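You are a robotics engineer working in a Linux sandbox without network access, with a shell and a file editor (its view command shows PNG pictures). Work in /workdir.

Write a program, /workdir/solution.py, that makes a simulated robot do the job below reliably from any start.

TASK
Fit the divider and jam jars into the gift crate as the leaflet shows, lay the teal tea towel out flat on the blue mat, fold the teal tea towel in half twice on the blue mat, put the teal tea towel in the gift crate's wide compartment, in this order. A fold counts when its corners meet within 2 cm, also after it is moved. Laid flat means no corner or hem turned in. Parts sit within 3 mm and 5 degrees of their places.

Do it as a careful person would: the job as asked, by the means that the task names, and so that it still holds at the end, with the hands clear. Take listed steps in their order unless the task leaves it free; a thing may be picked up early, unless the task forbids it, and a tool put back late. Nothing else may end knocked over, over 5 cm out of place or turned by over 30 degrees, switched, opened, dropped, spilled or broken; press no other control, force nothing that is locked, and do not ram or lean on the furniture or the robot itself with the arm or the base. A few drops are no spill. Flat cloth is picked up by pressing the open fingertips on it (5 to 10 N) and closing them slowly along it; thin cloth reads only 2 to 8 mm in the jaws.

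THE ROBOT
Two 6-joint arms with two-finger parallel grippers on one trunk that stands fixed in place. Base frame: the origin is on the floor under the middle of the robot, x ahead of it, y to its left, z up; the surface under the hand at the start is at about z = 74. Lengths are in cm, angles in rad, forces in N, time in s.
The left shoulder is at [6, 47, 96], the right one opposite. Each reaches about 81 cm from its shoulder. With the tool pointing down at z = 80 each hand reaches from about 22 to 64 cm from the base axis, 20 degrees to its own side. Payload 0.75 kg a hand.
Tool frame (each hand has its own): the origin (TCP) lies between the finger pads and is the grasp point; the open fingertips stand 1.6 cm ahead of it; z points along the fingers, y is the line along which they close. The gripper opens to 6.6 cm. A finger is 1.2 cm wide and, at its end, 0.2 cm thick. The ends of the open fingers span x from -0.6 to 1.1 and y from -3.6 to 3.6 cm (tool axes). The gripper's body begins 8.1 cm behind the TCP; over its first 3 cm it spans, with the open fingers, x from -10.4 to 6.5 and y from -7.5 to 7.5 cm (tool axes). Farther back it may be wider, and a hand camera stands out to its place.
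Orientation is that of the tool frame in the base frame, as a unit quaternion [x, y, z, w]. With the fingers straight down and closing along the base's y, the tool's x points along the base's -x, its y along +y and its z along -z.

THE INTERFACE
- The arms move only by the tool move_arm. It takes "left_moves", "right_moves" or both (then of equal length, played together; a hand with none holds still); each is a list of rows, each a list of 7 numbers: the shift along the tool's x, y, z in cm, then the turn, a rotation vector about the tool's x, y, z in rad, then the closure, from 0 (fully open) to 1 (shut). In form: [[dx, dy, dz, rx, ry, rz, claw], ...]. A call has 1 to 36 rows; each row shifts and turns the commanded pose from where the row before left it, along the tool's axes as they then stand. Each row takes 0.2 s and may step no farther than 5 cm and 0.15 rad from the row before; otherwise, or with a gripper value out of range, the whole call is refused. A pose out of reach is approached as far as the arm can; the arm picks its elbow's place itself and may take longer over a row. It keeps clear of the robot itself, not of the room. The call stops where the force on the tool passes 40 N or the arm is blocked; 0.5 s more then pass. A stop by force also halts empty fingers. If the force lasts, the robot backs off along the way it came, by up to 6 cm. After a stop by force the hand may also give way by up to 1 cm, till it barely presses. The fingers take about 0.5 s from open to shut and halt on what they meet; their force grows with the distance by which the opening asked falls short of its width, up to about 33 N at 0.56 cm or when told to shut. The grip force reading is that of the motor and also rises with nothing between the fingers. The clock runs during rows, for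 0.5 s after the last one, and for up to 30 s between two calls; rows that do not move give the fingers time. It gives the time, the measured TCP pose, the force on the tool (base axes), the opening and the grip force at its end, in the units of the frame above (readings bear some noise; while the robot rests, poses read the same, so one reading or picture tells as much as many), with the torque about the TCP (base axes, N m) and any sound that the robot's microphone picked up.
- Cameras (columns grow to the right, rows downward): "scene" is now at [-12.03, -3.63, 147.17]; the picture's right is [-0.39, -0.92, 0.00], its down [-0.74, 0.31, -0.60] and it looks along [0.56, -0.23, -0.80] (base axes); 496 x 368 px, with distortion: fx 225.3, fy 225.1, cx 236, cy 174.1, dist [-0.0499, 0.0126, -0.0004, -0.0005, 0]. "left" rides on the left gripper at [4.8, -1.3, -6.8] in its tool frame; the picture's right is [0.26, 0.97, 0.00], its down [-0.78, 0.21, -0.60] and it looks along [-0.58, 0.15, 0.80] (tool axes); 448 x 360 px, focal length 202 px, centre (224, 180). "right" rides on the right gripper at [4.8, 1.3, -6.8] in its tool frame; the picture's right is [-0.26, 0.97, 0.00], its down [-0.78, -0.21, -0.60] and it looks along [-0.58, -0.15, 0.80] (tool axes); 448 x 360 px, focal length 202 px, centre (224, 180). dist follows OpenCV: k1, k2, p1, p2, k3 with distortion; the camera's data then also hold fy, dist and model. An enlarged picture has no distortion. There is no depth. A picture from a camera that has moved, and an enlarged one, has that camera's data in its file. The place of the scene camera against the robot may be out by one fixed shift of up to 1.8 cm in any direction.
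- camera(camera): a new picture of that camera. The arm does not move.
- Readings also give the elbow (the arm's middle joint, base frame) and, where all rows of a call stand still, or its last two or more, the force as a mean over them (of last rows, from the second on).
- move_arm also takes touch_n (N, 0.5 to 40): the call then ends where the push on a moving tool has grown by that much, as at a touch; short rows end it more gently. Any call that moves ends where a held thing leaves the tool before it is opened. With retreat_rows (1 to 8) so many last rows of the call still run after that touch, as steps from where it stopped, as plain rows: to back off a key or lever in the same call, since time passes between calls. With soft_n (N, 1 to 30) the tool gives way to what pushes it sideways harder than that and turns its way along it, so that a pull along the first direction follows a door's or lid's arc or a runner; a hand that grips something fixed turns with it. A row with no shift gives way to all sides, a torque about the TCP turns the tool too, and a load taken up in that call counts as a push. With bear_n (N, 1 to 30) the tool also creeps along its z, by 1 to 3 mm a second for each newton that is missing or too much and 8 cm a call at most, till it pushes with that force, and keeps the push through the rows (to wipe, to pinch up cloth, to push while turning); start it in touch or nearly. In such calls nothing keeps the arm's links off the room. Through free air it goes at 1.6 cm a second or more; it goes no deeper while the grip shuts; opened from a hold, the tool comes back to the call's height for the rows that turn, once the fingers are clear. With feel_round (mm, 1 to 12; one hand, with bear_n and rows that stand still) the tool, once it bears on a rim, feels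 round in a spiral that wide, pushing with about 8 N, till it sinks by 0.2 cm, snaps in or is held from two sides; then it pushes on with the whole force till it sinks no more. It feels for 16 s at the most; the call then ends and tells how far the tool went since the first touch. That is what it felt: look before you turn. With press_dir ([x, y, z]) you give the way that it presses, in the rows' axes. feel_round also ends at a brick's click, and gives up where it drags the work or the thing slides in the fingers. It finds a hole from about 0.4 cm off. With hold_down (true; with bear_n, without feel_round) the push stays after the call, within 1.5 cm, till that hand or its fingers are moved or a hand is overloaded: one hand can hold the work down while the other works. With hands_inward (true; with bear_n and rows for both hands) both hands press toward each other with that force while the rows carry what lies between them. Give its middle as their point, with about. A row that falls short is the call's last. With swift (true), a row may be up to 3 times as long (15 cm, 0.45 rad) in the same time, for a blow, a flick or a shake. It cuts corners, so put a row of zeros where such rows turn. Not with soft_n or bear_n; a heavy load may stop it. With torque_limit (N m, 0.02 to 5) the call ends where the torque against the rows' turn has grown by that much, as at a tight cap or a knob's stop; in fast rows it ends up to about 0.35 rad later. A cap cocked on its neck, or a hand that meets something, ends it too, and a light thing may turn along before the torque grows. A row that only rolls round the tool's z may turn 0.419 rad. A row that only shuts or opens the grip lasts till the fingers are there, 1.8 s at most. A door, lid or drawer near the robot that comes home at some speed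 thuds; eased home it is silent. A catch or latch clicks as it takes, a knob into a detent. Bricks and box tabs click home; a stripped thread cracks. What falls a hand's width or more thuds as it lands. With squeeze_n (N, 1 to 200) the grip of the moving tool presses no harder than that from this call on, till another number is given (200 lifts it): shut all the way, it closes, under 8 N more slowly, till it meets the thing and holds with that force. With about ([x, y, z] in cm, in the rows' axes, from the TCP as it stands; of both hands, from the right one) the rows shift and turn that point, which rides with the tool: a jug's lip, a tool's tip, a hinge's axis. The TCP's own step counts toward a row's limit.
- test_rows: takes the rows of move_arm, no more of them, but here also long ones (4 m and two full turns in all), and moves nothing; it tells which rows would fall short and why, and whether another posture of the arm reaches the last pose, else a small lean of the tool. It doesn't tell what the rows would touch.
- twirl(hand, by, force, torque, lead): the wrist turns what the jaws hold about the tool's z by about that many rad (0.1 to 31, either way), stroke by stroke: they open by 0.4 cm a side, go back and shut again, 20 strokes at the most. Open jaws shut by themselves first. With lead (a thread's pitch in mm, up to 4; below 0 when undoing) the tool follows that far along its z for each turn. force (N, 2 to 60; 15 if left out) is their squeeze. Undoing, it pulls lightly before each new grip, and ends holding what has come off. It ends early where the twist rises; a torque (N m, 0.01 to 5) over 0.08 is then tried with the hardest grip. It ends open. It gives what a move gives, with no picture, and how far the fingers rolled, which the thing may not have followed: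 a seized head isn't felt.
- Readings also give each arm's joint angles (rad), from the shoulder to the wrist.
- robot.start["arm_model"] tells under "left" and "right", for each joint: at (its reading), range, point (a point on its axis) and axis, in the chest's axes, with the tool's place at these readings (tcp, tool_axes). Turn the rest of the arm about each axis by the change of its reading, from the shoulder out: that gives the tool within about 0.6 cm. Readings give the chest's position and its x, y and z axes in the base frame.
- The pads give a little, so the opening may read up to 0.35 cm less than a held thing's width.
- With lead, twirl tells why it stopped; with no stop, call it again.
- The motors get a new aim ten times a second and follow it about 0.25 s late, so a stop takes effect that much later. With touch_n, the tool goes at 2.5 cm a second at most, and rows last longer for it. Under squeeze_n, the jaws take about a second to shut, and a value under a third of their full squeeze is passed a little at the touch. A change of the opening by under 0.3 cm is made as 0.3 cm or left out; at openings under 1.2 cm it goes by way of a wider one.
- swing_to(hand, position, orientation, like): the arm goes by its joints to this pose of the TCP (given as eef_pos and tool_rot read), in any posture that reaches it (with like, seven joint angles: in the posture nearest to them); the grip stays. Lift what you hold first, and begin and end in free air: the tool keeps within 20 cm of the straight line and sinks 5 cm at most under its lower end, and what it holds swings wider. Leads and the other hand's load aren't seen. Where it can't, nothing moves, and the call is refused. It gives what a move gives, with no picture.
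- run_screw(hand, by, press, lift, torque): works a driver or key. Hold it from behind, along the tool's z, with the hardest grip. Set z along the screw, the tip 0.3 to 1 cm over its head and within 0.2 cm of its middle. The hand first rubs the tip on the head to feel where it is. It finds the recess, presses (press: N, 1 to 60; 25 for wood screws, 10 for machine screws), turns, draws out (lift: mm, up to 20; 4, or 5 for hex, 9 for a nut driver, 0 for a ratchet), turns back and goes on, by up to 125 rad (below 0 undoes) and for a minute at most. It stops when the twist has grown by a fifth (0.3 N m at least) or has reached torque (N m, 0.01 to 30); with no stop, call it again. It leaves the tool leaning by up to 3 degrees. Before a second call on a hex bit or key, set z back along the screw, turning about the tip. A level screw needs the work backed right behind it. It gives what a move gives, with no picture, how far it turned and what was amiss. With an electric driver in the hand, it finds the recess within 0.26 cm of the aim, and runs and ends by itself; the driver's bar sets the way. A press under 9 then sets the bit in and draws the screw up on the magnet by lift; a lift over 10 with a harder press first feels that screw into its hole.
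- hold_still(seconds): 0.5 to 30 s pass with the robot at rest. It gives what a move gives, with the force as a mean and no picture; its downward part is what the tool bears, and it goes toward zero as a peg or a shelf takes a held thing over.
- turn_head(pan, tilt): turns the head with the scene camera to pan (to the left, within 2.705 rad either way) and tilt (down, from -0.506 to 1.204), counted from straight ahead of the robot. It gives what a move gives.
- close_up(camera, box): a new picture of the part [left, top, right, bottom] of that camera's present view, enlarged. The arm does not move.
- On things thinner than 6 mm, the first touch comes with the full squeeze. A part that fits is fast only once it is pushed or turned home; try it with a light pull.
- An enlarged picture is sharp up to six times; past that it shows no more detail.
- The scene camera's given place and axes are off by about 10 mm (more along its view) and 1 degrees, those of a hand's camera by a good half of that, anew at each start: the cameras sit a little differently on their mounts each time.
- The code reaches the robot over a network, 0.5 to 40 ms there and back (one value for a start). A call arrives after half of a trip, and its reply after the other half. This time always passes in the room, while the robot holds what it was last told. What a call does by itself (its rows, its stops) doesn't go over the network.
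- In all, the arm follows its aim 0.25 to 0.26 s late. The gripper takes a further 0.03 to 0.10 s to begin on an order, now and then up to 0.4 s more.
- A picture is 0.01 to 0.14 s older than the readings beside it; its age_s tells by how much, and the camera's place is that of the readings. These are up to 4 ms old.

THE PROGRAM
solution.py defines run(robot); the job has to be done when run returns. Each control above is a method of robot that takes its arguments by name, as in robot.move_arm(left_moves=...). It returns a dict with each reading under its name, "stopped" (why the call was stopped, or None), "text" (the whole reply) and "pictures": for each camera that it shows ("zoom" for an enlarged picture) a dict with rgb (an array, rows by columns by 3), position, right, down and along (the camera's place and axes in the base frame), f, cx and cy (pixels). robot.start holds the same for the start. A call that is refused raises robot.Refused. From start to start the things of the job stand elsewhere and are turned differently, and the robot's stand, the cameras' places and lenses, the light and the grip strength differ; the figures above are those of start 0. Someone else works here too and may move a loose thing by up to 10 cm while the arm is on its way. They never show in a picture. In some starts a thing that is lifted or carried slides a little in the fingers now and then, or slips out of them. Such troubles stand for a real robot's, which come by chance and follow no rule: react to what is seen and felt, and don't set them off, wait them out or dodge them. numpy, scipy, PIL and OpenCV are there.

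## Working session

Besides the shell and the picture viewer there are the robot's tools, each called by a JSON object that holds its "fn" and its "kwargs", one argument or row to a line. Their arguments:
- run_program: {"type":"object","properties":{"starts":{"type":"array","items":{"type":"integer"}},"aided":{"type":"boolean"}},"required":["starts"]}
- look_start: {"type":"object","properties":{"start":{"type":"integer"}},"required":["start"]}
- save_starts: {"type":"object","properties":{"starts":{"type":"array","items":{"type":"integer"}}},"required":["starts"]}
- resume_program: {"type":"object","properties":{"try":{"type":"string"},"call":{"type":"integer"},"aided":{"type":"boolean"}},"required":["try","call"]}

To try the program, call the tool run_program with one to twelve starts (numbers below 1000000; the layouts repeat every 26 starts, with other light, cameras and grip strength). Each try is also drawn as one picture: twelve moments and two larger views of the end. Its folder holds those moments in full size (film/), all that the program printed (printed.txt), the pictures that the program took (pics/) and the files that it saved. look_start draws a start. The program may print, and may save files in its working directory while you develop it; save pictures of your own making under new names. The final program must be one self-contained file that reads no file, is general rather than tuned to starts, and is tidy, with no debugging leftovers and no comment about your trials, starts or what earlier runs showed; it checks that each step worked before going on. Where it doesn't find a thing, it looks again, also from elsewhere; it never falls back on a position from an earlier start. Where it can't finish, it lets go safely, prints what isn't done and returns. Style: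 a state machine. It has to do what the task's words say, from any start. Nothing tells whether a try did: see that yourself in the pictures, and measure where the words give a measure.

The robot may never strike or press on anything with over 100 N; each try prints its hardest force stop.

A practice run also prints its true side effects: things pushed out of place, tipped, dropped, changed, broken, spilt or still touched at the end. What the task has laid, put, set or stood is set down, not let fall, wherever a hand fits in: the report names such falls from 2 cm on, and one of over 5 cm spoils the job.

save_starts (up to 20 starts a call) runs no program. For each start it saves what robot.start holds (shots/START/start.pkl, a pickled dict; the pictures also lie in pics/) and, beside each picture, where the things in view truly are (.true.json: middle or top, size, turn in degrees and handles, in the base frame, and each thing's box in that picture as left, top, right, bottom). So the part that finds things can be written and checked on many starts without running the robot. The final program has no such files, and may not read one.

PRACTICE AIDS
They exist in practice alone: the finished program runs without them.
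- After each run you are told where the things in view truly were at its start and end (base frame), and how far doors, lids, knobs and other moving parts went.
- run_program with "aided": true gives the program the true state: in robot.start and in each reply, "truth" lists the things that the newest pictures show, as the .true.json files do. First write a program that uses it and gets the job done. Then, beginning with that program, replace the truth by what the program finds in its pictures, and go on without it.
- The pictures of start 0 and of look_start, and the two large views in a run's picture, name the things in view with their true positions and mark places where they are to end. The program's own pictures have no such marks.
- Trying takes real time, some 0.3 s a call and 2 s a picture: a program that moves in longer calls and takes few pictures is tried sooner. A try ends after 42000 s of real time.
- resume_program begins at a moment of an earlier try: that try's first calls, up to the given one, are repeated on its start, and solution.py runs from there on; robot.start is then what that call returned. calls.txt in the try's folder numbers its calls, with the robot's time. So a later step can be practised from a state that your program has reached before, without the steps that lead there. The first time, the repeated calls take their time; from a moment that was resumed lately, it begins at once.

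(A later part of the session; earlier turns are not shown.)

```bash
cd /workdir && cat src/70_folder.py
```

```text
# ---------------------------------------------------------------- handling the towel

HAND_BODY = np.array([[x, side * y, z] for side in (-1, -0.5, 0, 0.5, 1) for x, y, z in (
    (-10.4, 4, -8.1), (-7, 4, -8.1), (-3, 7.5, -8.1), (3, 7.5, -8.1), (6.5, 2.5, -8.1), (5.5, 2.5, -6.0))])
EMPTY = 0.07
LEAFLET_FRONT = 65.0
LIP = 3.0
EASY_REACH = 54.5
LANDING = ((-1.5, 4.5), (0.5, 2.6), (0.4, 1.6), (0, 0.5))
STROKE_ROLL = 0.02


def lean_of(pose):
    return float(np.arccos(np.clip(-pose.R[2, 2], -1, 1)))


def lowest_edge(pose):
    """Where along the tool's x the fingertips bear on the mat."""
    return float(np.interp(pose.R[2, 0], [-0.06, 0.06], [1.1, -0.6]))


def routes_of(stops):
    """Turns a series of {arm: pose} into {arm: poses}."""
    stops = list(stops)
    return {arm: [stop[arm] for stop in stops] for arm in stops[0]}


def first_that_works(plan, options):
    for option in options[:-1]:
        try:
            return plan(option)
        except Retry:
            pass
    return plan(options[-1])


class CornerGrip:
    """A way to pinch a corner. The outer fingertip starts at `start` from its tip and sweeps along `inward`, which
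    is a mix of the corner's two edges."""

    def __init__(self, arm, corner, mix, side):
        self.arm, self.tip, self.inward = arm, corner.p, unit(mix @ corner.sides)
        self.start, self.bite = (1.7 - 0.7 * np.array(mix)) @ corner.sides, 4.0 if all(mix) else 4.5
        self.yaw = heading(self.inward) + side * np.pi / 2

    def spot(self, tip, spin):
        return tip + rot_z(spin)[:2, :2] @ (self.start + self.bite * self.inward)


class Folder(Packer):
    """Spreads and folds the towel. Heights are those of the fingertips over the mat."""

    def __init__(self, robot):
        super().__init__(robot)
        self.cloth = self.fetched = None

    # -- looking

    def survey_towel(self):
        self.park()
        centre, half = np.array([47.0, -5.0]), np.array([30.0, 60.0])
        for _ in range(2):
            self.cloth = Cloth(self.survey(centre, half), self.mat, centre, half)
            low, high = self.cloth.outline.min(axis=0), self.cloth.outline.max(axis=0)
            centre, half = (low + high) / 2, (high - low) / 2 + 6
        return self.cloth

    # -- poses

    def is_clear(self, pose):
        """Whether the gripper's body stays off the trunk, the crate with its jars, and the leaflet behind the mat."""
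        body = pose(HAND_BODY)
        x, y, height = (self.crate.inv()(body)).T
        crate_top = np.select([np.abs(x - POCKETS[0, 0]) < LID_RADIUS + 1, np.abs(x - SLOT_X) < 2],
                              [LID_TOP, DIVIDER_TOP], CRATE_RIM)
        return not np.any((body[:, 0] < TRUNK_FRONT + 1) & (body[:, 2] < TRUNK_TOP + 0.8)
                          | (body[:, 0] > LEAFLET_FRONT + 0.4 * height) & (body[:, 1] < 21)
                          | (np.abs(x) < CRATE_HALF[0] + 1) & (np.abs(y) < CRATE_HALF[1] + 1) & (height < crate_top + 0.8))

    def tool(self, arm, xy, height, yaw, lean=(0.0, 0.0), level=False):
        pose = arm.reach(at(xy, CLOTH_Z + height), yaw, np.array(lean), level, 0.08 if height < 1 else 0.03)
        if pose is None or not self.is_clear(pose):
            raise Retry("the towel is out of reach")
        return pose.raised(-lowest_edge(pose) * pose.R[2, 0])

    def held_corner(self, grip, tip, height, spin):
        """The tool's pose with the pinched corner's tip over `tip`, turned by `spin` from how it lay."""
        return self.tool(grip.arm, grip.spot(tip, spin), height, grip.yaw + spin, level=height < 3)

    def corner_grip(self, arm, corner, stops, mixes):
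        """The first kind of grip that can pinch the corner and take it through the stops (tip, height, spin)."""
        stops, options = [(corner.p, 0, 0), *stops], []
        for (rank, mix), side in itertools.product(enumerate(mixes), (-1, 1)):
            grip = CornerGrip(arm, corner, mix, side)
            try:
                first = self.held_corner(grip, *stops[0])
                grip.start = grip.start - 0.6 * lowest_edge(first) * first.R[:2, 0]
                poses = [self.held_corner(grip, *stop) for stop in stops]
            except Retry:
                continue
            rolls = np.array([arm.inverse(pose)[5] for pose in poses])
            if lean_of(poses[0]) < 0.53 and np.all(np.abs(np.diff(rolls + [spin for *_, spin in stops])) < np.pi):
                grip.cost = 0.4 * rank + lean_of(poses[0]) + 0.5 * lean_of(poses[-1]) + 0.01 * np.abs(rolls).max()
                options.append(grip)
        return min(options, key=lambda grip: grip.cost, default=None)

    # -- gripping

    def stroke(self, stops, openings, force):
        """Presses the fingertips on the cloth and takes them through the stops ({arm: pose}) and their openings."""
        first, rows, wait = stops[0], {}, 7
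        self.move({arm: [pose.raised(9), pose.raised(3)] for arm, pose in first.items()}, opening=openings[0])
        self.move({arm: [pose.raised(0.9)] for arm, pose in first.items()}, step=1.0)
        for arm, poses in routes_of([first] * wait + stops).items():
            lead = first[arm].R.T @ arm.command.R
            rows[arm] = arm.rows([Pose(arm.command.p + pose.p - first[arm].p, pose.R @ lead) for pose in poses],
                                 map(claw_for, [openings[0]] * wait + list(openings)))
        self.send(rows, bear_n=force, press_dir=np.mean([arm.command.R.T @ -UP for arm in rows], axis=0).tolist())
        for arm, pose in stops[-1].items():
            dbg('pinch', arm.side, arm.width, arm.pose.p - pose.p, 'lean %.2f' % lean_of(first[arm]))  # DBG
            self.jump(arm, pose.raised(1.5))
            dbg_hand(self, arm)  # DBG

    def close_on(self, poses_at, opening, force):
        """Shuts the fingers slowly along the cloth; poses_at gives {arm: pose} for an opening."""
        openings = opening * np.r_[np.linspace(1, 0, 15), 0, 0]
        self.stroke([poses_at(width) for width in openings], openings, force)

    def pinch(self, arm, spot, inward, yaw, opening, force, rise):
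        """The inner fingertip stays at `spot`, `rise` higher than the outer one, which sweeps the cloth toward it."""
        meeting = self.tool(arm, spot, 0, yaw, level=True)

        def poses_at(width):
            roll = np.arcsin(rise / max(width, 1.5, 5 * rise))
            R = turn(np.cross(at(inward, 0), UP) * roll) @ meeting.R
            return {arm: Pose(meeting(FINGERTIP * UP) + at(-inward, np.sin(roll)) * width / 2 - FINGERTIP * R[:, 2], R)}

        self.close_on(poses_at, opening, force)

    def pinch_corner(self, grip):
        for grip.bite in grip.bite + np.array([0, 1.5, 0.7]):
            self.pinch(grip.arm, grip.spot(grip.tip, 0), grip.inward, grip.yaw, grip.bite, 5, 0.05)
            if grip.arm.width > EMPTY:
                break
            self.go(grip.arm, grip.arm.pose.raised(3), step=1.5)
        self.check_cloth(grip.arm)

    def check_cloth(self, *arms):
        if not all(EMPTY < arm.width < 1.2 for arm in arms):
            raise Retry("the towel is not in the fingers")

    def draw(self, routes, step):
        """Moves the hands that hold the towel."""
        stopped = self.move(routes, step=step)
        self.check_cloth(*routes)
        if stopped:
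            raise Retry("the towel was held back")

    def settle(self):
        """Lets the hanging cloth stop swinging."""
        self.note(self.robot.hold_still(seconds=1.5))
        dbg_towel(self, 'hang')  # DBG

    def slip_off(self, arms, way, path=((2.5, 0.8), (4, 3), (4, 8))):
        """Opens the fingers with the lower one staying put, and draws that one out from under the cloth."""
        shares, rows = np.linspace(0, 1, 6)[1:], {}
        for arm in arms:
            lift = arm.command.R[:, 1] * np.sign(arm.command.R[:, 1] @ at(-way, 1))
            rows[arm] = arm.rows([arm.command.shifted(1.25 * lift * t) for t in shares], map(claw_for, 2.5 * shares))
        self.send(rows)
        self.move({arm: [arm.pose.shifted(at(out * way, up)) for out, up in path] for arm in arms}, step=1.0)

    def smooth_out(self, *grips):
        """Opens the fingers on the mat so that the outer ones stroke the pinched pleats flat and draw the hem taut."""
        shares = np.r_[np.zeros(6), np.linspace(0, 1, 13)[1:], 1]
        middle, rows = np.mean([grip.arm.tip for grip in grips], axis=0), {}
        for grip in grips:
            arm, opening = grip.arm, min(FULL_OPENING, grip.bite + 1.5)
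            outward = -along(heading(grip.inward) + arm.yaw - grip.yaw)
            stroke = at(outward * (opening / 2 + 0.5) + 0.02 * (arm.tip - middle)[:2], 0)
            tilted = Pose(arm.command.p, turn(np.cross(UP, at(outward, 0)) * STROKE_ROLL) @ arm.command.R)
            rows[arm] = arm.rows([tilted.shifted(stroke * t) for t in shares], map(claw_for, opening * shares))
        self.send(rows, bear_n=4)
        for arm in rows:
            self.jump(arm, arm.pose.raised(4))
            dbg_hand(self, arm)  # DBG

    # -- spreading

    def slide_corner(self, arm, corner, goal):
        """Wipes a corner over the mat under the fingertips, which leaves no crease in it."""
        spin = wrap(heading(corner.p - goal) - heading(corner.inward))
        stops = [(corner.p + t * (goal - corner.p), 0, spin * t) for t in np.linspace(0, 1, 27)]
        grip = self.corner_grip(arm, corner, stops, [(1, 1)])
        if grip is None:
            raise Retry("the towel is out of reach")
        grip.bite = 1.5
        self.stroke([{arm: self.held_corner(grip, *stop)} for stop in stops], [1.5] * len(stops), 4)
        self.go(arm, arm.pose.raised(4))

    def lay_plan(self, first, second, place, way):
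        """Grips and stops for lifting the towel by two corners and laying it down along x (`way` is 1) or back."""
        drop, start = TOWEL[1] - 5, np.clip(place[0] - way * TOWEL[1] / 2, 27, 57)
        end = place[0] + TOWEL[1] / 2 - 1.5 if way > 0 else min(place[0] - TOWEL[1] / 2 + 1.5, start - 29.5)
        chord, plan = heading(second.p - first.p), []
        for corner, side in ((first, -1), (second, 1)):
            spin = wrap(way * np.pi / 2 - chord) + wrap(chord + np.pi / 2 + side * np.pi / 4 - heading(corner.inward))
            y = place[1] + way * side * (TOWEL[0] / 2 + 0.2)
            lift = [(corner.p + t * ((start, y) - corner.p), height, t * spin)
                    for t, height in ((0.05, 8), (0.5, 22), (1, drop + 3))]
            lay = [((x, y), height, spin) for x, height in (
                (start, drop + 1.5), (start + way * 10, drop - 3), (end - way * 11, drop / 2),
                *((end + way * x, height) for x, height in LANDING))]
            grip = self.corner_grip(self.left if way * side > 0 else self.right, corner, lift + lay,
                                    [(0, 1)[::side], (1, 1)])
            if grip is None:
                return None
            plan.append((grip, lift, lay))
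        return plan

    def lay_out(self, plan):
        for grip, _, _ in plan:
            self.pinch_corner(grip)
        self.draw({grip.arm: [self.held_corner(grip, *stop) for stop in lift] for grip, lift, _ in plan}, 2.5)
        self.settle()
        self.draw({grip.arm: [self.held_corner(grip, *stop) for stop in lay] for grip, _, lay in plan}, 1.5)
        dbg_towel(self, 'laid'); [dbg_hand(self, grip.arm) for grip, _, _ in plan]  # DBG
        self.smooth_out(*(grip for grip, _, _ in plan))

    def free_place(self):
        """Where the towel's middle is to lie, its long side along y: on the mat and clear of the crate."""
        corners = QUADRANTS * CRATE_HALF
        rim = self.crate(at(np.linspace(corners, np.roll(corners, 1, axis=0), 30).reshape(-1, 2), 0))
        x = min(45.0, self.mat[0] + 3)
        edge = rim[np.abs(rim[:, 0] - x) < TOWEL[1] / 2 + 2, 1].max(initial=-np.inf)
        tightest = edge + 0.8 + TOWEL[0] / 2
        return np.array([x, max(np.clip(max(-2, tightest + 1.2), self.mat[1], self.mat[1] + 2.5), tightest)])

    def corner_pairs(self):
        """Pairs of corners that seem to share an edge, the likeliest first; the cloth lies to the left of that edge."""
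        corners, pairs = self.cloth.corners(), []
        for first, second in itertools.permutations(corners, 2):
            run = {c: (c.index - first.index) % len(self.cloth.outline) * Cloth.STEP for c in corners}
            skipped = max([c.score for c in corners if 0 < run[c] < run[second]], default=0)
            pairs.append((first.score + second.score + 0.1 * (first.hems[1] == second.hems[0]) - max(skipped - 0.4, 0)
                          - 0.03 * max(0, 30 - run[second], run[second] - 49) - 0.012 * max(0, 42 - run[second]), first, second))
        return sorted(pairs, key=lambda pair: -pair[0])

    def spread_further(self):
        """Lays the towel out by two corners, or first brings one of them within the right hand's reach."""
        pairs = self.corner_pairs()[:3]
        if self.fetched is not None:
            pairs.sort(key=lambda pair: dist(pair[1].p, self.fetched) > 3)
        self.fetched = None
        for _, first, second in pairs:
            way = 1 if along(heading(second.p - first.p) - 0.9)[0] > 0 else -1
            shoulder, x = self.right.shoulder[:2], np.clip(first.p[0] + 1, 31, 37)
            if way > 0 and first.p[0] < 50 and dist(first.p, shoulder) > EASY_REACH + 3:
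                self.fetched = np.array([x, shoulder[1] + np.sqrt(EASY_REACH ** 2 - (x - shoulder[0]) ** 2)])
                return self.slide_corner(self.left, first, self.fetched)
            plan = self.lay_plan(first, second, self.free_place(), way)
            if plan:
                return self.lay_out(plan)
        raise Retry("no two corners of the towel are within reach")

    # -- folding

    def lying(self):
        """The cloth's middle, the way along it to the right, and its size."""
        pose, size = self.cloth.rectangle()
        return pose.p[:2], along(pose.yaw) * -np.sign(np.sin(pose.yaw)), size

    def fold_lengthwise(self):
        """Lifts the towel by the middles of its short edges, so that it hangs doubled, and lays it down hems first."""
        left, right = self.cloth.quad(self.lying()[1]).mean(axis=1)
        middle, way = (left + right) / 2, unit(right - left)

        def plan(option):
            flip, y = option

            def hands(middle, height, way=(0.0, -1.0), trail=0.0, stretch=0.15):
                half = np.multiply(way, dist(left, right) / 2 - 1.6 + stretch)
                return {arm: self.tool(arm, middle + side * half, height, heading(way) + yaw, -trail * across(way), True)
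                        for arm, side, yaw in zip(self.arms, (-1, 1), (0, flip))}

            return hands(middle, 0, way, stretch=0), [hands(middle, 7, way), hands(middle, 17.5, way), hands((24, y), 17.5)], [
                hands((x, y), height, trail=trail) for x, height, trail in (
                    (24, 15.5, 0), (32.5, 12.5, 0.05), (38.75, 6.5, 0.3), (43, 2.5, 0.5), (45, 0.8, 0.5))]

        gather, lift, lay = first_that_works(plan, list(itertools.product((np.pi, 0), self.free_place()[1] + np.arange(6))))
        self.close_on(lambda _: gather, 5, 6)
        self.check_cloth(*self.arms)
        self.draw(routes_of(lift), 2.5)
        self.settle()
        self.draw(routes_of(lay), 1.5)
        dbg_towel(self, 'down')  # DBG
        self.slip_off(self.arms, along(0))

    def sight_cloth(self, centre, half):
        self.cloth = Cloth(self.survey(centre, half), self.mat, centre, half)

    def fold_crosswise(self):
        """Draws the strip to the left, so that the left hand can reach its other end, and rolls it back over itself."""
        arm, inset, height = self.left, 6.5, 5.0
        middle, way, size = self.lying()
        near, far = self.cloth.quad(way)[0]
        spot = far + unit(near - far) * (TOWEL[1] / 2 - inset) + LIP * way
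        self.pinch(arm, spot, way, heading(across(way)), LIP + 2, 3, 0.35)
        self.check_cloth(arm)
        start = np.array([spot[0], size[0] - LIP - 4])
        self.draw({arm: [self.tool(arm, start, 1.5, 0.0)]}, 2.5)
        self.sight_cloth(middle + start - spot, size[::-1] / 2 + 6)
        dbg_towel(self, 'dragged', False); dbg_cloth(self)  # DBG
        corner = self.cloth.quad(self.lying()[1])[1, 0]
        way = unit(corner + inset * across(way) - start)
        end = corner + inset * across(way) - 2.2 * way

        def roll_to(stops, step):
            self.draw({arm: [self.tool(arm, xy, z, heading(across(way)), -trail * way) for xy, z, trail in stops]}, step)

        roll_to([(start + 1.5 * way, 0.7 * height, 0.2), (start + 5 * way, height, 0.5), (start + 15 * way, height, 0.5),
                 (end - 10 * way, height, 0.4), (end - 2 * way, height, 0.3)], 1.5)
        for _ in range(4):
            self.sight_cloth(corner + inset * across(way), (14, 14))
            crept = self.cloth.reach_along(corner + np.outer(np.arange(1, 5, 0.5), across(way)), way) * way
            corner, end = corner + crept, end + crept
            dbg_towel(self, 'rolled', False); dbg_cloth(self); dbg('  crept', crept, corner)  # DBG
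            if (end - arm.tip[:2]) @ way < 1.3:
                break
            roll_to([(end - 0.8 * way, height, 0.3)], 1.0)
        roll_to([(end, 1.2, 0.3)], 1.0)
        dbg_towel(self, 'down'); dbg_hand(self, arm)  # DBG
        self.slip_off([arm], way)

    # -- stowing

    def stow_plan(self, yaw, offset):
        """Tool poses that lay the hanging towel along the wide compartment, and the way they lead. The towel's middle
        hangs `offset` cm toward the tool's yaw from the fingers."""
        arm, plans = self.right, []
        for side, facing in itertools.product((-1, 1), repeat=2):
            way = side * self.crate.R[:2, 1]
            try:
                poses = [self.tool(arm, self.crate([WIDE_X - facing * offset, side * y, 0]), CRATE_FLOOR + height,
                                   heading(facing * self.crate.R[:2, 0]), -trail * way) for y, height, trail in (
                    (-14, 30, 0), (-14, 23, 0), (-10.5, 19, 0), (-8, 17, 0), (-1, 9.5, 0.1), (6, 3, 0.2), (8, 1.2, 0.2))]
            except Retry:
                continue
            plans.append((abs(arm.inverse(poses[0])[5]) + 2 * (side == facing), poses, way))
        if not plans:
            raise Retry("the wide compartment is out of reach")
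        return min(plans, key=lambda plan: plan[0])[1:]

    def stow(self, lip=LIP, rise=0.5, force=5):
        arm, inset = self.right, 6.0
        middle, way, size = self.lying()
        spot, yaw = middle + way * (size[0] / 2 - lip) - across(way) * (size[1] / 2 - inset), heading(across(way))
        (hang, *lay), onward = self.stow_plan(yaw, size[1] / 2 - inset)
        self.pinch(arm, spot, -way, yaw, lip + 2, force, rise)
        dbg_towel(self, 'held'); snap(self, 'held', spot, way, yaw, size[1] / 2 - inset)  # DBG
        self.draw({arm: [*(self.tool(arm, spot - back * way, height, yaw) for back, height in ((0, 4), (3, 12), (10, 22), (10, 30))),
                         hang]}, 1.5)
        self.settle()
        self.draw({arm: lay}, 1.2)
        dbg_towel(self, 'down'); dbg_hand(self, arm)  # DBG
        self.slip_off([arm], onward)
```

```bash
cd /workdir && cat src/40_crate_vision.py
```

```text
# ---------------------------------------------------------------- edge models

class Edges:
    """Points on a thing's edges, each with its tangent, the way to its inner side and the colour that side gains."""

    def __init__(self, parts, channels=lambda rgb: rgb):
        self.points, self.tangents, self.normals, self.colours = (np.concatenate(c) for c in zip(*parts))
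        self.channels = channels

    @staticmethod
    def line(a, b, normal, colour, count=45):
        return (np.linspace(a, b, count), *(np.tile(v, (count, 1)) for v in (unit(np.subtract(b, a)), normal, colour)))

    @staticmethod
    def arc(centre, radius, outward, colour, angles=np.arange(0, 2 * np.pi, np.pi / 12)):
        spokes = at(along(angles).T, 0)
        return centre + radius * spokes, np.cross(UP, spokes), outward * spokes, np.tile(colour, (len(angles), 1))

    def best_of(self, view, poses, gap):
        """The one of these poses at which the colours `gap` cm to either side of the edges differ the most."""
        image = self.channels(cv2.GaussianBlur(view.rgb, (0, 0), 1.0))
        inner, outer = (view.project(np.array([pose(self.points + d * self.normals) for pose in poses]))
                        for d in (gap, -gap))
        gain = np.sum((view.sample(image, inner) - view.sample(image, outer)) * self.colours, axis=-1)
        return poses[np.sum(np.tanh(gain / 50) * view.sees(inner) * view.sees(outer), axis=1).argmax()]

    def match(self, view, pose, reach):
        """For the points in view: the strongest edge within `reach` pixels, the way across it, and its strength."""
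        pixels = view.project(pose(self.points))
        tangent, normal = (view.project(pose(self.points + 0.05 * v)) - pixels for v in (self.tangents, self.normals))
        way = across(unit(tangent).T).T
        way *= np.sign(np.sum(way * normal, axis=1))[:, None]
        steps = np.arange(-reach - 1, reach + 1.01, 0.5)
        track = pixels[:, None] + steps[:, None] * way[:, None]
        profile = view.sample(self.channels(cv2.GaussianBlur(view.rgb, (0, 0), 0.7)), track)
        gain = np.einsum("nsc,nc->ns", profile[:, 2:] - profile[:, :-2], self.colours)
        best = np.clip((gain * np.exp(-0.5 * (steps[1:-1] / reach) ** 2)).argmax(axis=1), 1, len(steps) - 4)
        before, peak, after = (gain[np.arange(len(best)), best + k] for k in (-1, 0, 1))
        shift = steps[best + 1] + 0.25 * np.clip((after - before) / (2 * peak - before - after + 1e-9), -2, 2)
        seen = view.sees(track).all(axis=1) & (view.pose.inv()(pose(self.points))[:, 2] > 2)
        return self.points[seen], (pixels + shift[:, None] * way)[seen], way[seen], peak[seen]

    def fit(self, view, pose_of, spread, reaches):
        """The pose pose_of(x), x within about `spread` of zero, that fits best, and the share of the edges found."""
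        x = np.zeros(len(spread))
        for reach in reaches:
            points, pixels, way, strength = self.match(view, pose_of(x), reach)
            weight = (strength > 8) * reach / np.sqrt(10 + len(points) / 10)

            def errors(x):
                return np.sum((view.project(pose_of(x)(points)) - pixels) * way, axis=1)

            def misfit(x):
                e = errors(x) * 3 / reach
                return np.r_[2 * weight * np.sign(e) * np.sqrt(np.log1p(e * e)), x / spread]

            x = least_squares(misfit, x, x_scale=spread, max_nfev=10).x
        return pose_of(x), np.sum((weight > 0) & (np.abs(errors(x)) < 1)) / max(len(points), 0.1 * len(self.points))


def level_pose(xy, yaw):
    return Pose(at(xy, TABLE_Z), rot_z(yaw))


def hue_of(rgb):
    """Hue (rad), saturation and value."""
    hue, saturation, value = np.moveaxis(cv2.cvtColor(rgb, cv2.COLOR_RGB2HSV), -1, 0)
    return np.radians(hue), saturation, value


def has_colour(rgb, hue, spread, saturation):
    h, s, v = hue_of(rgb)
    return (np.abs(wrap(h - np.radians(hue))) < np.radians(spread)) & (s > saturation) & (v > 50)


# ---------------------------------------------------------------- the crate, in its own frame: x leads from rack to wide compartment

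CRATE_HALF = np.array([14.75, 14.2])
CRATE_WALL, CRATE_FLOOR, CRATE_RIM = 0.7, 0.6, 4.2
RACK_TOP, RACK_EDGE = 2.6, -8.3
POCKET_RADIUS = 2.4
POCKETS = np.array([[-11.15, 5.3 * k] for k in range(-2, 3)])
SLOT_X = -7.6
WIDE_X = 3.55
DIVIDER = np.array([1.2, 26.8, 4.8])
LID_RADIUS, JAR_HEIGHT = 2.06, 6.8
LID_TOP, DIVIDER_TOP = CRATE_FLOOR + JAR_HEIGHT, CRATE_FLOOR + DIVIDER[2]
WOOD = (40, 19, 0.22)
DARK_WOOD = (14, 9, 0.4)
LID_COLOURS = {"red": lambda r, g, b: r - np.maximum(g, b) - 2 * np.abs(g - b),
               "yellow": lambda r, g, b: g - b - 1.5 * np.abs(r - g),
               "green": lambda r, g, b: g - np.maximum(r, b),
               "purple": lambda r, g, b: 2 * np.minimum(b - r, r - g),
               "pink": lambda r, g, b: 1.5 * (np.minimum(r, b) - g) - 4 * np.maximum(b - r - 5, 0)}


def likeness(rgb, colour):
    return np.maximum(LID_COLOURS[colour](*np.moveaxis(rgb, -1, 0)), -20)


def crate_edges():
    parts = [Edges.line([RACK_EDGE, -12, RACK_TOP], [RACK_EDGE, 12, RACK_TOP], [-1, 0, 0], (1, 1, 0))]
    parts += [Edges.arc(at(pocket, RACK_TOP), POCKET_RADIUS, 1, (1, 1, 0)) for pocket in POCKETS]
    for out in np.array([[1, 0], [0, 1], [-1, 0], [0, -1]]):
        for inset, side, colour in ((0, -1, (1, 1, -1)), (CRATE_WALL, 1, (1, 1, 0))):
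            middle, half = out * (CRATE_HALF - inset), across(out) * (CRATE_HALF - 1.2)
            parts.append(Edges.line(at(middle - half, CRATE_RIM), at(middle + half, CRATE_RIM), at(side * out, 0), colour))
    return Edges(parts)


CRATE_EDGES = crate_edges()


def guess_crate(view):
    """Rough poses that the crate may have, from the patch of wood that it makes; a filled rack can be missing from it."""
    pitch = 0.5
    points = plan_points((48.0, -10.0), (32, 70), pitch)
    top = view.sample(view.rgb, view.project(at(points, TABLE_Z + CRATE_RIM / 2)))
    wood = closed(opened(has_colour(top, *WOOD), 1), 2)
    labels, count = ndimage.label(opened(ndimage.binary_fill_holes(wood), 1.2 / pitch))
    for k in range(count):
        middle, size, angle = cv2.minAreaRect(points[labels == k + 1].astype(np.float32))
        if 21 < min(size) and 25 < max(size) < 40:
            return [level_pose(middle, np.radians(angle + 90 * quarter)) @ Pose([x, 0, 0])
                    for quarter in range(4) for x in (0, -3.2)]
    return []


def fit_crate(view, guesses, reach, least):
    """The crate's pose within `reach` cm of a guess; None if less than the share `least` of its edges shows."""
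    poses = [level_pose(xy, guess.yaw + a) for guess in guesses for a in np.linspace(-0.025, 0.025, 5) * reach ** 2
             for xy in plan_points(guess.p[:2], (reach, reach), reach / 4).reshape(-1, 2)]
    crate = CRATE_EDGES.best_of(view, poses, 0.1 + reach / 8)

    def pose_of(x):
        return view.pose.nudged(x[3:]) @ view.pose.inv() @ crate.nudged(np.r_[0, 0, x[2], x[:2], 0])

    pose, share = CRATE_EDGES.fit(view, pose_of, np.array([0.3, 0.3, 0.02] + [0.003] * 3 + [0.12] * 3), (4, 3, 2, 2))
    fit_crate.share = share  # DBG
    return pose if share > least else None


def cylinder(radius, low, high):
    ring = radius * along(np.arange(12) * np.pi / 6).T
    return np.r_[at(ring, low), at(ring, high)]


JAR_BODY = cylinder(2.45, -JAR_HEIGHT, 0.1)
DIVIDER_BODY = np.array([[x, y, z] for x in (-0.7, 0.7) for y in (-13.4, 13.4) for z in (-DIVIDER[2], 0.1)])


def fit_lid(view, colour, lid, shifts, spread):
    """The pose of the lid's top face, within `spread` of the given one under one of the shifts; None if it is not there."""
    away = heading(-lid.inv()(view.pose.p))
    edges = Edges([Edges.arc(np.zeros(3), LID_RADIUS, -1, (1,), away + np.linspace(-1.6, 1.6, 40))],
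                  lambda rgb: likeness(rgb, colour)[..., None])
    lid = edges.best_of(view, [lid @ Pose(shift) for shift in shifts], 0.15)
    pose, share = edges.fit(view, lambda x: lid @ Pose(x), np.array(spread), (4, 2, 2))
    face = view.sample(view.rgb, view.project(pose(at(plan_points((0, 0), (1.2, 1.2), 0.3), 0))))
    fit_lid.share = share  # DBG
    return pose if share > 0.65 and likeness(face, colour).mean() > 15 else None


def standing_lid(view, colour, lid, reach, spread_z):
    return fit_lid(view, colour, lid, at(plan_points((0, 0), (reach, reach), 0.12).reshape(-1, 2), 0), (0.3, 0.3, spread_z))


def spot_filter(image, radius):
    return cv2.GaussianBlur(image, (0, 0), 0.55 * radius) - cv2.GaussianBlur(image, (0, 0), 1.2 * radius)


def find_lids(view, crate):
    """The lid of each jar that stands upright in or near the crate."""
    pitch = 0.25
    points = plan_points(crate.p[:2], (28, 28), pitch)
    top = view.sample(view.rgb, view.project(at(points, TABLE_Z + LID_TOP)))
    lids, free = {}, np.ones(points.shape[:2])
    for colour in LID_COLOURS:
        score = spot_filter(likeness(top, colour), LID_RADIUS / pitch) * free
        xy = points[np.unravel_index(score.argmax(), score.shape)]
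        lid = standing_lid(view, colour, Pose(at(xy, TABLE_Z + LID_TOP), crate.R), 1.5, 0.03)
        if lid:
            lids[colour] = lid
            free *= np.linalg.norm(points - lid.p[:2], axis=-1) > 2.5
    return lids


def shows_divider(view, pose):
    pixels = view.project(pose(np.linspace([0, -12.5, 0], [0, 12.5, 0], 50)))
    face = view.sample(cv2.GaussianBlur(view.rgb, (0, 0), 1.0), pixels[:, None])
    hue, saturation, _ = hue_of(face)
    seen = view.sees(pixels)
    shows_divider.dbg = np.degrees(wrap(hue[seen, 0])), saturation[seen, 0]  # DBG
    return np.sum(seen & (np.abs(wrap(hue[:, 0] - 0.2)) < 0.25) & (saturation[:, 0] > 0.12)) > max(0.7 * seen.sum(), 10)


def find_divider(view, crate):
    """The divider where it stands on its edge in or near the crate."""
    points = plan_points(crate.p[:2], (28, 28), 0.25)
    top = view.sample(view.rgb, view.project(at(points, TABLE_Z + DIVIDER_TOP)))
    labels, count = ndimage.label(opened(has_colour(top, *DARK_WOOD), 1))
    if not count:
        return None
    patch = points[labels == np.argmax(np.bincount(labels.ravel())[1:]) + 1]
    middle, yaw = patch.mean(axis=0), heading(np.linalg.eigh(np.cov(patch.T))[1][:, 0])
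    yaw = crate.yaw + wrap(2 * (yaw - crate.yaw)) / 2
    middle = middle + unit((crate.p - view.pose.p)[:2])
    poses = [level_pose(middle, yaw + a) @ Pose([x, y, DIVIDER_TOP]) for x in np.arange(-2.4, 2.5, 0.2)
             for y in np.arange(-3, 3.1, 0.5) for a in np.linspace(-0.2, 0.2, 17)]
    eye, parts = poses[len(poses) // 2].inv()(view.pose.p), []
    for side in (-1, 1):
        x, y = side * DIVIDER[:2] / 2
        face_shows = side * (eye[0] - x) > 0
        parts += [Edges.line([x, -0.98 * y, 0], [x, 0.98 * y, 0], [-side, 0, 0], (0.6, 0.6, 0.6) if face_shows else (1, -2, 1)),
                  Edges.line([-0.3, y, 0], [0.3, y, 0], [0, -side, 0], (1, -2, 1), 4)]
    edges = Edges(parts)
    pose, share = edges.fit(view, edges.best_of(view, poses, 0.2).nudged, np.array([1e-3, 1e-3, 0.02, 0.3, 0.5, 0.03]),
                            (4, 3, 2, 2))
    find_divider.share = share  # DBG
    return pose if share > 0.4 and shows_divider(view, pose) else None


def read_leaflet(view):
    """The lids' colours in the order of POCKETS, from a drawing of the filled rack; None if there is none in view."""
    images = [likeness(view.rgb, colour) for colour in LID_COLOURS]
    score = np.max([spot_filter(image, 4) for image in images], axis=0)
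    peaks = np.argwhere(score == ndimage.maximum_filter(score, 7))
    spots = peaks[np.argsort(-score[tuple(peaks.T)])[:120], ::-1].astype(float)
    wood, best, plan = has_colour(view.rgb, *WOOD).astype(np.float32), 5.0, None
    for first, last in itertools.combinations(spots, 2):
        step = (last - first) / 4
        gaps = np.linalg.norm(np.linspace(first, last, 5)[:, None] - spots, axis=-1)
        if not 6 < np.linalg.norm(step) < 30 or gaps.min(axis=1).max() > 0.25 * np.linalg.norm(step):
            continue
        row = spots[gaps.argmin(axis=1)]
        votes = np.array([view.sample(image, row) for image in images]).T
        places, order = linear_sum_assignment(-votes)
        left, right = (view.sample(wood, row[1:4] + side * 2.5 * across(step)).mean() for side in (1, -1))
        if votes[places, order].min() > best and abs(left - right) > 0.6:
            best, plan = votes[places, order].min(), [list(LID_COLOURS)[k] for k in order[::1 if left > right else -1]]
    return plan
```

```bash
cd /workdir && cat src/50_packer.py
```

```text
# ---------------------------------------------------------------- divider and jars

GRIP_DEPTH = 1.5
JAR_WIDTH, JAR_LIFT = 4.3, 8.0
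DIVIDER_TILT = -0.15


def divider_pose(x, y, foot, tilt):
    """The divider's top face when the middle of its foot is at this height and this far from its place."""
    return Pose([SLOT_X + x, y, foot], rot_y(tilt)) @ Pose(DIVIDER[2] * UP)


class Packer(Rig):
    """Fits the parts into the crate with the right hand. Their poses (top faces) are kept in the crate's frame."""

    def __init__(self, robot):
        super().__init__(robot)
        self.plan = self.crate = self.divider = self.held = self.origin = None
        self.lids, self.divider_fitted = {}, False

    # -- looking

    def read_plan(self):
        self.park(self.right)
        for y in (-15, -40, 10, 35):
            self.plan = read_leaflet(self.survey(self.mat + [30, y], (5, 30), (TABLE_Z, TABLE_Z + 22)))
            if self.plan:
                return
        raise Retry("the leaflet could not be read")

    def survey_crate(self):
        self.park(self.right)
        guesses = guess_crate(self.survey((48, -20), (28, 55)))
        if self.crate:
            guesses = [guess for guess in guesses if abs(wrap(guess.yaw - self.crate.yaw)) < np.pi / 4] + [self.crate]
        if not guesses:
            raise Retry("the crate is not in view")
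        view = self.survey(guesses[0].p[:2], (23, 23), (TABLE_Z, TABLE_Z + LID_TOP))
        crate = fit_crate(view, guesses, 1.6, 0.35)
        if crate is None:
            raise Retry("the crate could not be made out")
        lids = find_lids(view, crate)
        divider = crate @ self.divider if self.divider_fitted else find_divider(view, crate)
        self.crate, self.divider = crate, divider and crate.inv() @ divider
        self.lids = {colour: crate.inv() @ lid for colour, lid in lids.items()}
        if not self.sight_crate(view, 0.8):
            self.crate = None
            raise Retry("the crate could not be made out")
        self.lids = {colour: self.crate.inv() @ lid for colour, lid in lids.items()}

    def crate_in(self, view, least):
        for lid in self.lids.values():
            view.hide((self.crate @ lid)(JAR_BODY))
        if self.divider:
            view.hide((self.crate @ self.divider)(DIVIDER_BODY))
        crate = fit_crate(view, [self.crate], 0.8, least)
        dbg('crate', '%.2f' % fit_crate.share, crate and self.crate.inv()(crate.p), keep=fit_crate.share < 0.7 and (view, self.crate))  # DBG
        return crate

    def sight_crate(self, view, least=0.6):
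        """Corrects the crate's pose from a picture; one from the hand makes it right for the arm's present posture."""
        crate = self.crate_in(view, least)
        self.crate = crate or self.crate
        return crate is not None

    def place_of(self, colour):
        return Pose(at(POCKETS[self.plan.index(colour)], LID_TOP))

    def loose_jars(self):
        """The jars that are not in their pockets, the one nearest to the rack first; those not seen come last."""
        loose = [c for c in self.plan if c not in self.lids or dist(self.lids[c].p, self.place_of(c).p) > 0.8]
        return sorted(loose, key=lambda c: self.lids[c].p[0] if c in self.lids else np.inf)

    # -- holding

    def grasp_for(self, places, turns):
        """The tool's pose against a part's top face that best reaches it at all these places; the fingers close
        across the crate, turned from that by one of `turns`."""
        options = []
        for yaw, lean in itertools.product(np.add.outer([-np.pi / 2, np.pi / 2], turns).ravel(), np.arange(-0.4, 0.41, 0.05)):
            R = pointing_down(yaw, lean * along(yaw))
            grasp = Pose(-GRIP_DEPTH * UP - FINGERTIP * R[:, 2], R)
            margin = min(self.right.margin(self.crate @ place @ grasp) for place in places)
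            options.append((min(margin, 0.25) - 0.5 * abs(lean) - 0.1 * abs(np.cos(yaw)) + 0.01 * margin, margin, grasp))
        _, margin, grasp = max(options, key=lambda option: option[0] - 10 * (option[1] < 0.02))
        if margin < 0.02:
            raise Retry("a part is out of reach")
        return grasp

    def approach(self, pose, opening):
        self.go(self.right, pose.raised(8), pose.raised(4), opening=opening)
        return self.look(self.right)

    def take(self, part, grasp, width):
        """Grips the part whose top face is at this pose."""
        arm = self.right
        stopped = self.go(arm, (part @ grasp).raised(1.2), step=1.2) or self.go(arm, part @ grasp, step=0.6)
        if not stopped:
            self.grip([arm], 0)
        dbg('take', arm.width, arm.pose.p - arm.goal.p, stopped)  # DBG
        if stopped or abs(arm.width - width) > 0.35:
            self.let_go(width + 1.2)
            raise Retry("the grip missed")
        self.held, self.origin = arm.pose.inv() @ part, self.crate.inv() @ part

    @property
    def carried(self):
        """The held part's pose in the crate's frame."""
        return self.crate.inv() @ self.right.pose @ self.held

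    def check_hold(self):
        if self.right.width < 0.5:
            dbg('SLIP', self.carried.p)  # DBG
            self.held = None
            raise Retry("a part slipped out of the fingers")

    def carry(self, *places, **options):
        """Takes the held part through these poses."""
        self.go(self.right, *(self.crate @ place @ self.held.inv() for place in places), **options)
        self.check_hold()

    def lift(self, top):
        self.carry(Pose(at(self.carried.p, top), self.carried.R), step=1.2)

    def sweep(self, place, way):
        """Slides the held part to this pose, pushing on along `way` for as long as friction holds it back."""
        for extra in (0.3, 0.6, 0.9, 1.2):
            self.carry(place.shifted(np.multiply(way, extra)), step=0.15, free=False)
            if (self.carried.p - place.p) @ way > -0.05:
                break
        dbg('sweep', extra, self.carried([0, 0, -4.8]) - [SLOT_X, 0, 0])  # DBG

    def seat(self, force, lowest):
        """Presses the held part down for as long as it sinks, or to about `lowest`; gives its top's height."""
        for _ in range(8):
            before = self.carried.p[2]
            self.press(self.right, force, np.zeros((8, 3)), [0] * 8)
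            self.check_hold()
            if self.carried.p[2] > before - 0.1 or self.carried.p[2] < lowest:
                break
        return self.carried.p[2]

    def ease_off(self, height):
        self.jump(self.right, self.right.pose.raised(height))

    def let_go(self, opening):
        self.grip([self.right], opening, count=3, wait=1)
        self.held = None
        self.ease_off(0.8)
        self.go(self.right, self.right.pose.raised(6), step=1.5)

    def put_back(self):
        """Sets the held part down where it was taken from; the divider goes in askew, to clear the walls."""
        place = self.origin.nudged([0, 0, 0.2 * (self.right.width < 2), 0, 0, 0])
        self.lift(place.p[2] + JAR_LIFT)
        self.carry(place.raised(JAR_LIFT), place.raised(1), step=1.5)
        self.seat(4, place.p[2] - 0.2)
        self.let_go(self.right.width + 1.2)

    # -- the divider

    def insert_divider(self, side):
        """Lands the divider on the nearer posts, slides one end to its wall so that the other clears the rim,
        and sweeps the low edge across until it catches in both slots."""
        self.lift(DIVIDER_TOP + 6.4)
        self.carry(divider_pose(0.75, -0.15 * side, 6.5, DIVIDER_TILT), step=1.0)
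        self.divider = self.carried
        self.sight_crate(self.look(self.right))
        self.carry(divider_pose(0.75, -0.15 * side, 4.7, DIVIDER_TILT), step=0.4)
        posts = self.seat(5, DIVIDER_TOP + 2) - DIVIDER[2]
        dbg('landed', self.carried([0, 0, -4.8]) - [SLOT_X, 0, 0])  # DBG
        self.ease_off(0.2)
        self.sweep(divider_pose(0.7, 0.2 * side, posts - 0.4, DIVIDER_TILT), [0, side, 0])
        posts = min(posts, self.carried.p[2] - DIVIDER[2])
        self.carry(divider_pose(0.6, 0, posts - 0.4, DIVIDER_TILT), step=0.15, free=False)
        self.sweep(divider_pose(-0.25, 0, posts - 0.6, DIVIDER_TILT), [-1, 0, 0])
        self.carry(divider_pose(-0.4, 0, posts - 1.0, 0), divider_pose(-0.15, 0, posts - 1.4, 0), step=0.15, free=False)
        seated = self.seat(5, DIVIDER_TOP - 0.3) < DIVIDER_TOP + 0.7
        dbg('seated', seated, self.carried.p)  # DBG
        if not seated:
            self.ease_off(0.5)
        return seated

    def fit_divider(self):
        grasp = self.grasp_for([self.divider, divider_pose(0, 0, CRATE_FLOOR, 0), divider_pose(0, 0, 7, DIVIDER_TILT)], [0.0])
        view = self.approach(self.crate @ self.divider @ grasp, 3.2)
        if not shows_divider(view, self.crate @ self.divider) or not self.sight_crate(view):
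            raise Retry("the divider is not where it was")
        self.take(self.crate @ self.divider, grasp, DIVIDER[0] - 0.1)
        self.held = Pose(self.held.p * [1, 0, 1], grasp.R.T)
        if not any(self.insert_divider(side) for side in (1, -1) * 2):
            raise Retry("the divider does not go into its slots")
        self.let_go(2.6)

    # -- the jars

    def lid_in_hand(self, view, colour):
        """How high the lid shows in the fingers."""
        lid = fit_lid(view, colour, self.right.pose @ self.held, np.outer(np.arange(-1.2, 0.8, 0.1), UP), (0.02, 0.1, 0.3))
        dbg('held', lid and (self.right.pose.inv() @ lid).p, '%.2f' % fit_lid.share, keep=lid is None and (view, self.crate))  # DBG
        return lid and lid.p[2] - self.right.pose.p[2]

    def insert_jar(self, colour, aim, shown):
        """Lowers the jar onto its pocket and presses lightly; if it stays on the rim it is lifted again."""
        self.carry(aim.raised(3.6), step=1.0)
        view = self.look(self.right)
        self.lid_in_hand(view, colour)
        view.hide((self.right.pose @ self.held)(JAR_BODY))
        if not self.crate_in(view, 0.25):
            raise Retry("the crate is not where it was")
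        self.carry(aim.raised(2.8), step=0.4)
        self.carry(aim.raised(1.7), step=0.3, free=False)
        dbg('over', self.carried([0, 0, -6.8]) - at(self.place_of(colour).p, 0.6))  # DBG
        seated = self.seat(3, LID_TOP) < LID_TOP + 0.6
        if not seated:
            self.ease_off(0.6)
            self.lift(LID_TOP + 4.4)
        dbg('jar', seated)  # DBG
        return seated

    def fit_jar(self, colour):
        place, lid = self.place_of(colour), self.lids[colour]
        grasp = self.grasp_for([pose.raised(h) for pose in (lid, place) for h in (0, JAR_LIFT)], np.linspace(-0.6, 0.6, 5))
        if not self.sight_crate(self.approach(self.crate @ place @ grasp, 5.8)):
            raise Retry("the crate is not where it was")
        lid = standing_lid(self.approach(self.crate @ lid @ grasp, 5.8), colour, self.crate @ lid, 0.9, 0.05)
        if lid is None:
            raise Retry(f"the {colour} jar is not where it was")
        self.take(lid, grasp, JAR_WIDTH)
        del self.lids[colour]
        shown = self.lid_in_hand(self.look(self.right), colour)
        self.lift(LID_TOP + JAR_LIFT)
        self.carry(place.raised(JAR_LIFT), step=2.5)
        self.lid_in_hand(self.look(self.right), colour)
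        if not any(self.insert_jar(colour, place.shifted([0, y, 0]), shown) for y in (0, 0.15, -0.15)):
            raise Retry(f"the {colour} jar does not go into its pocket")
        self.lids[colour] = place
        self.let_go(5.3)
```

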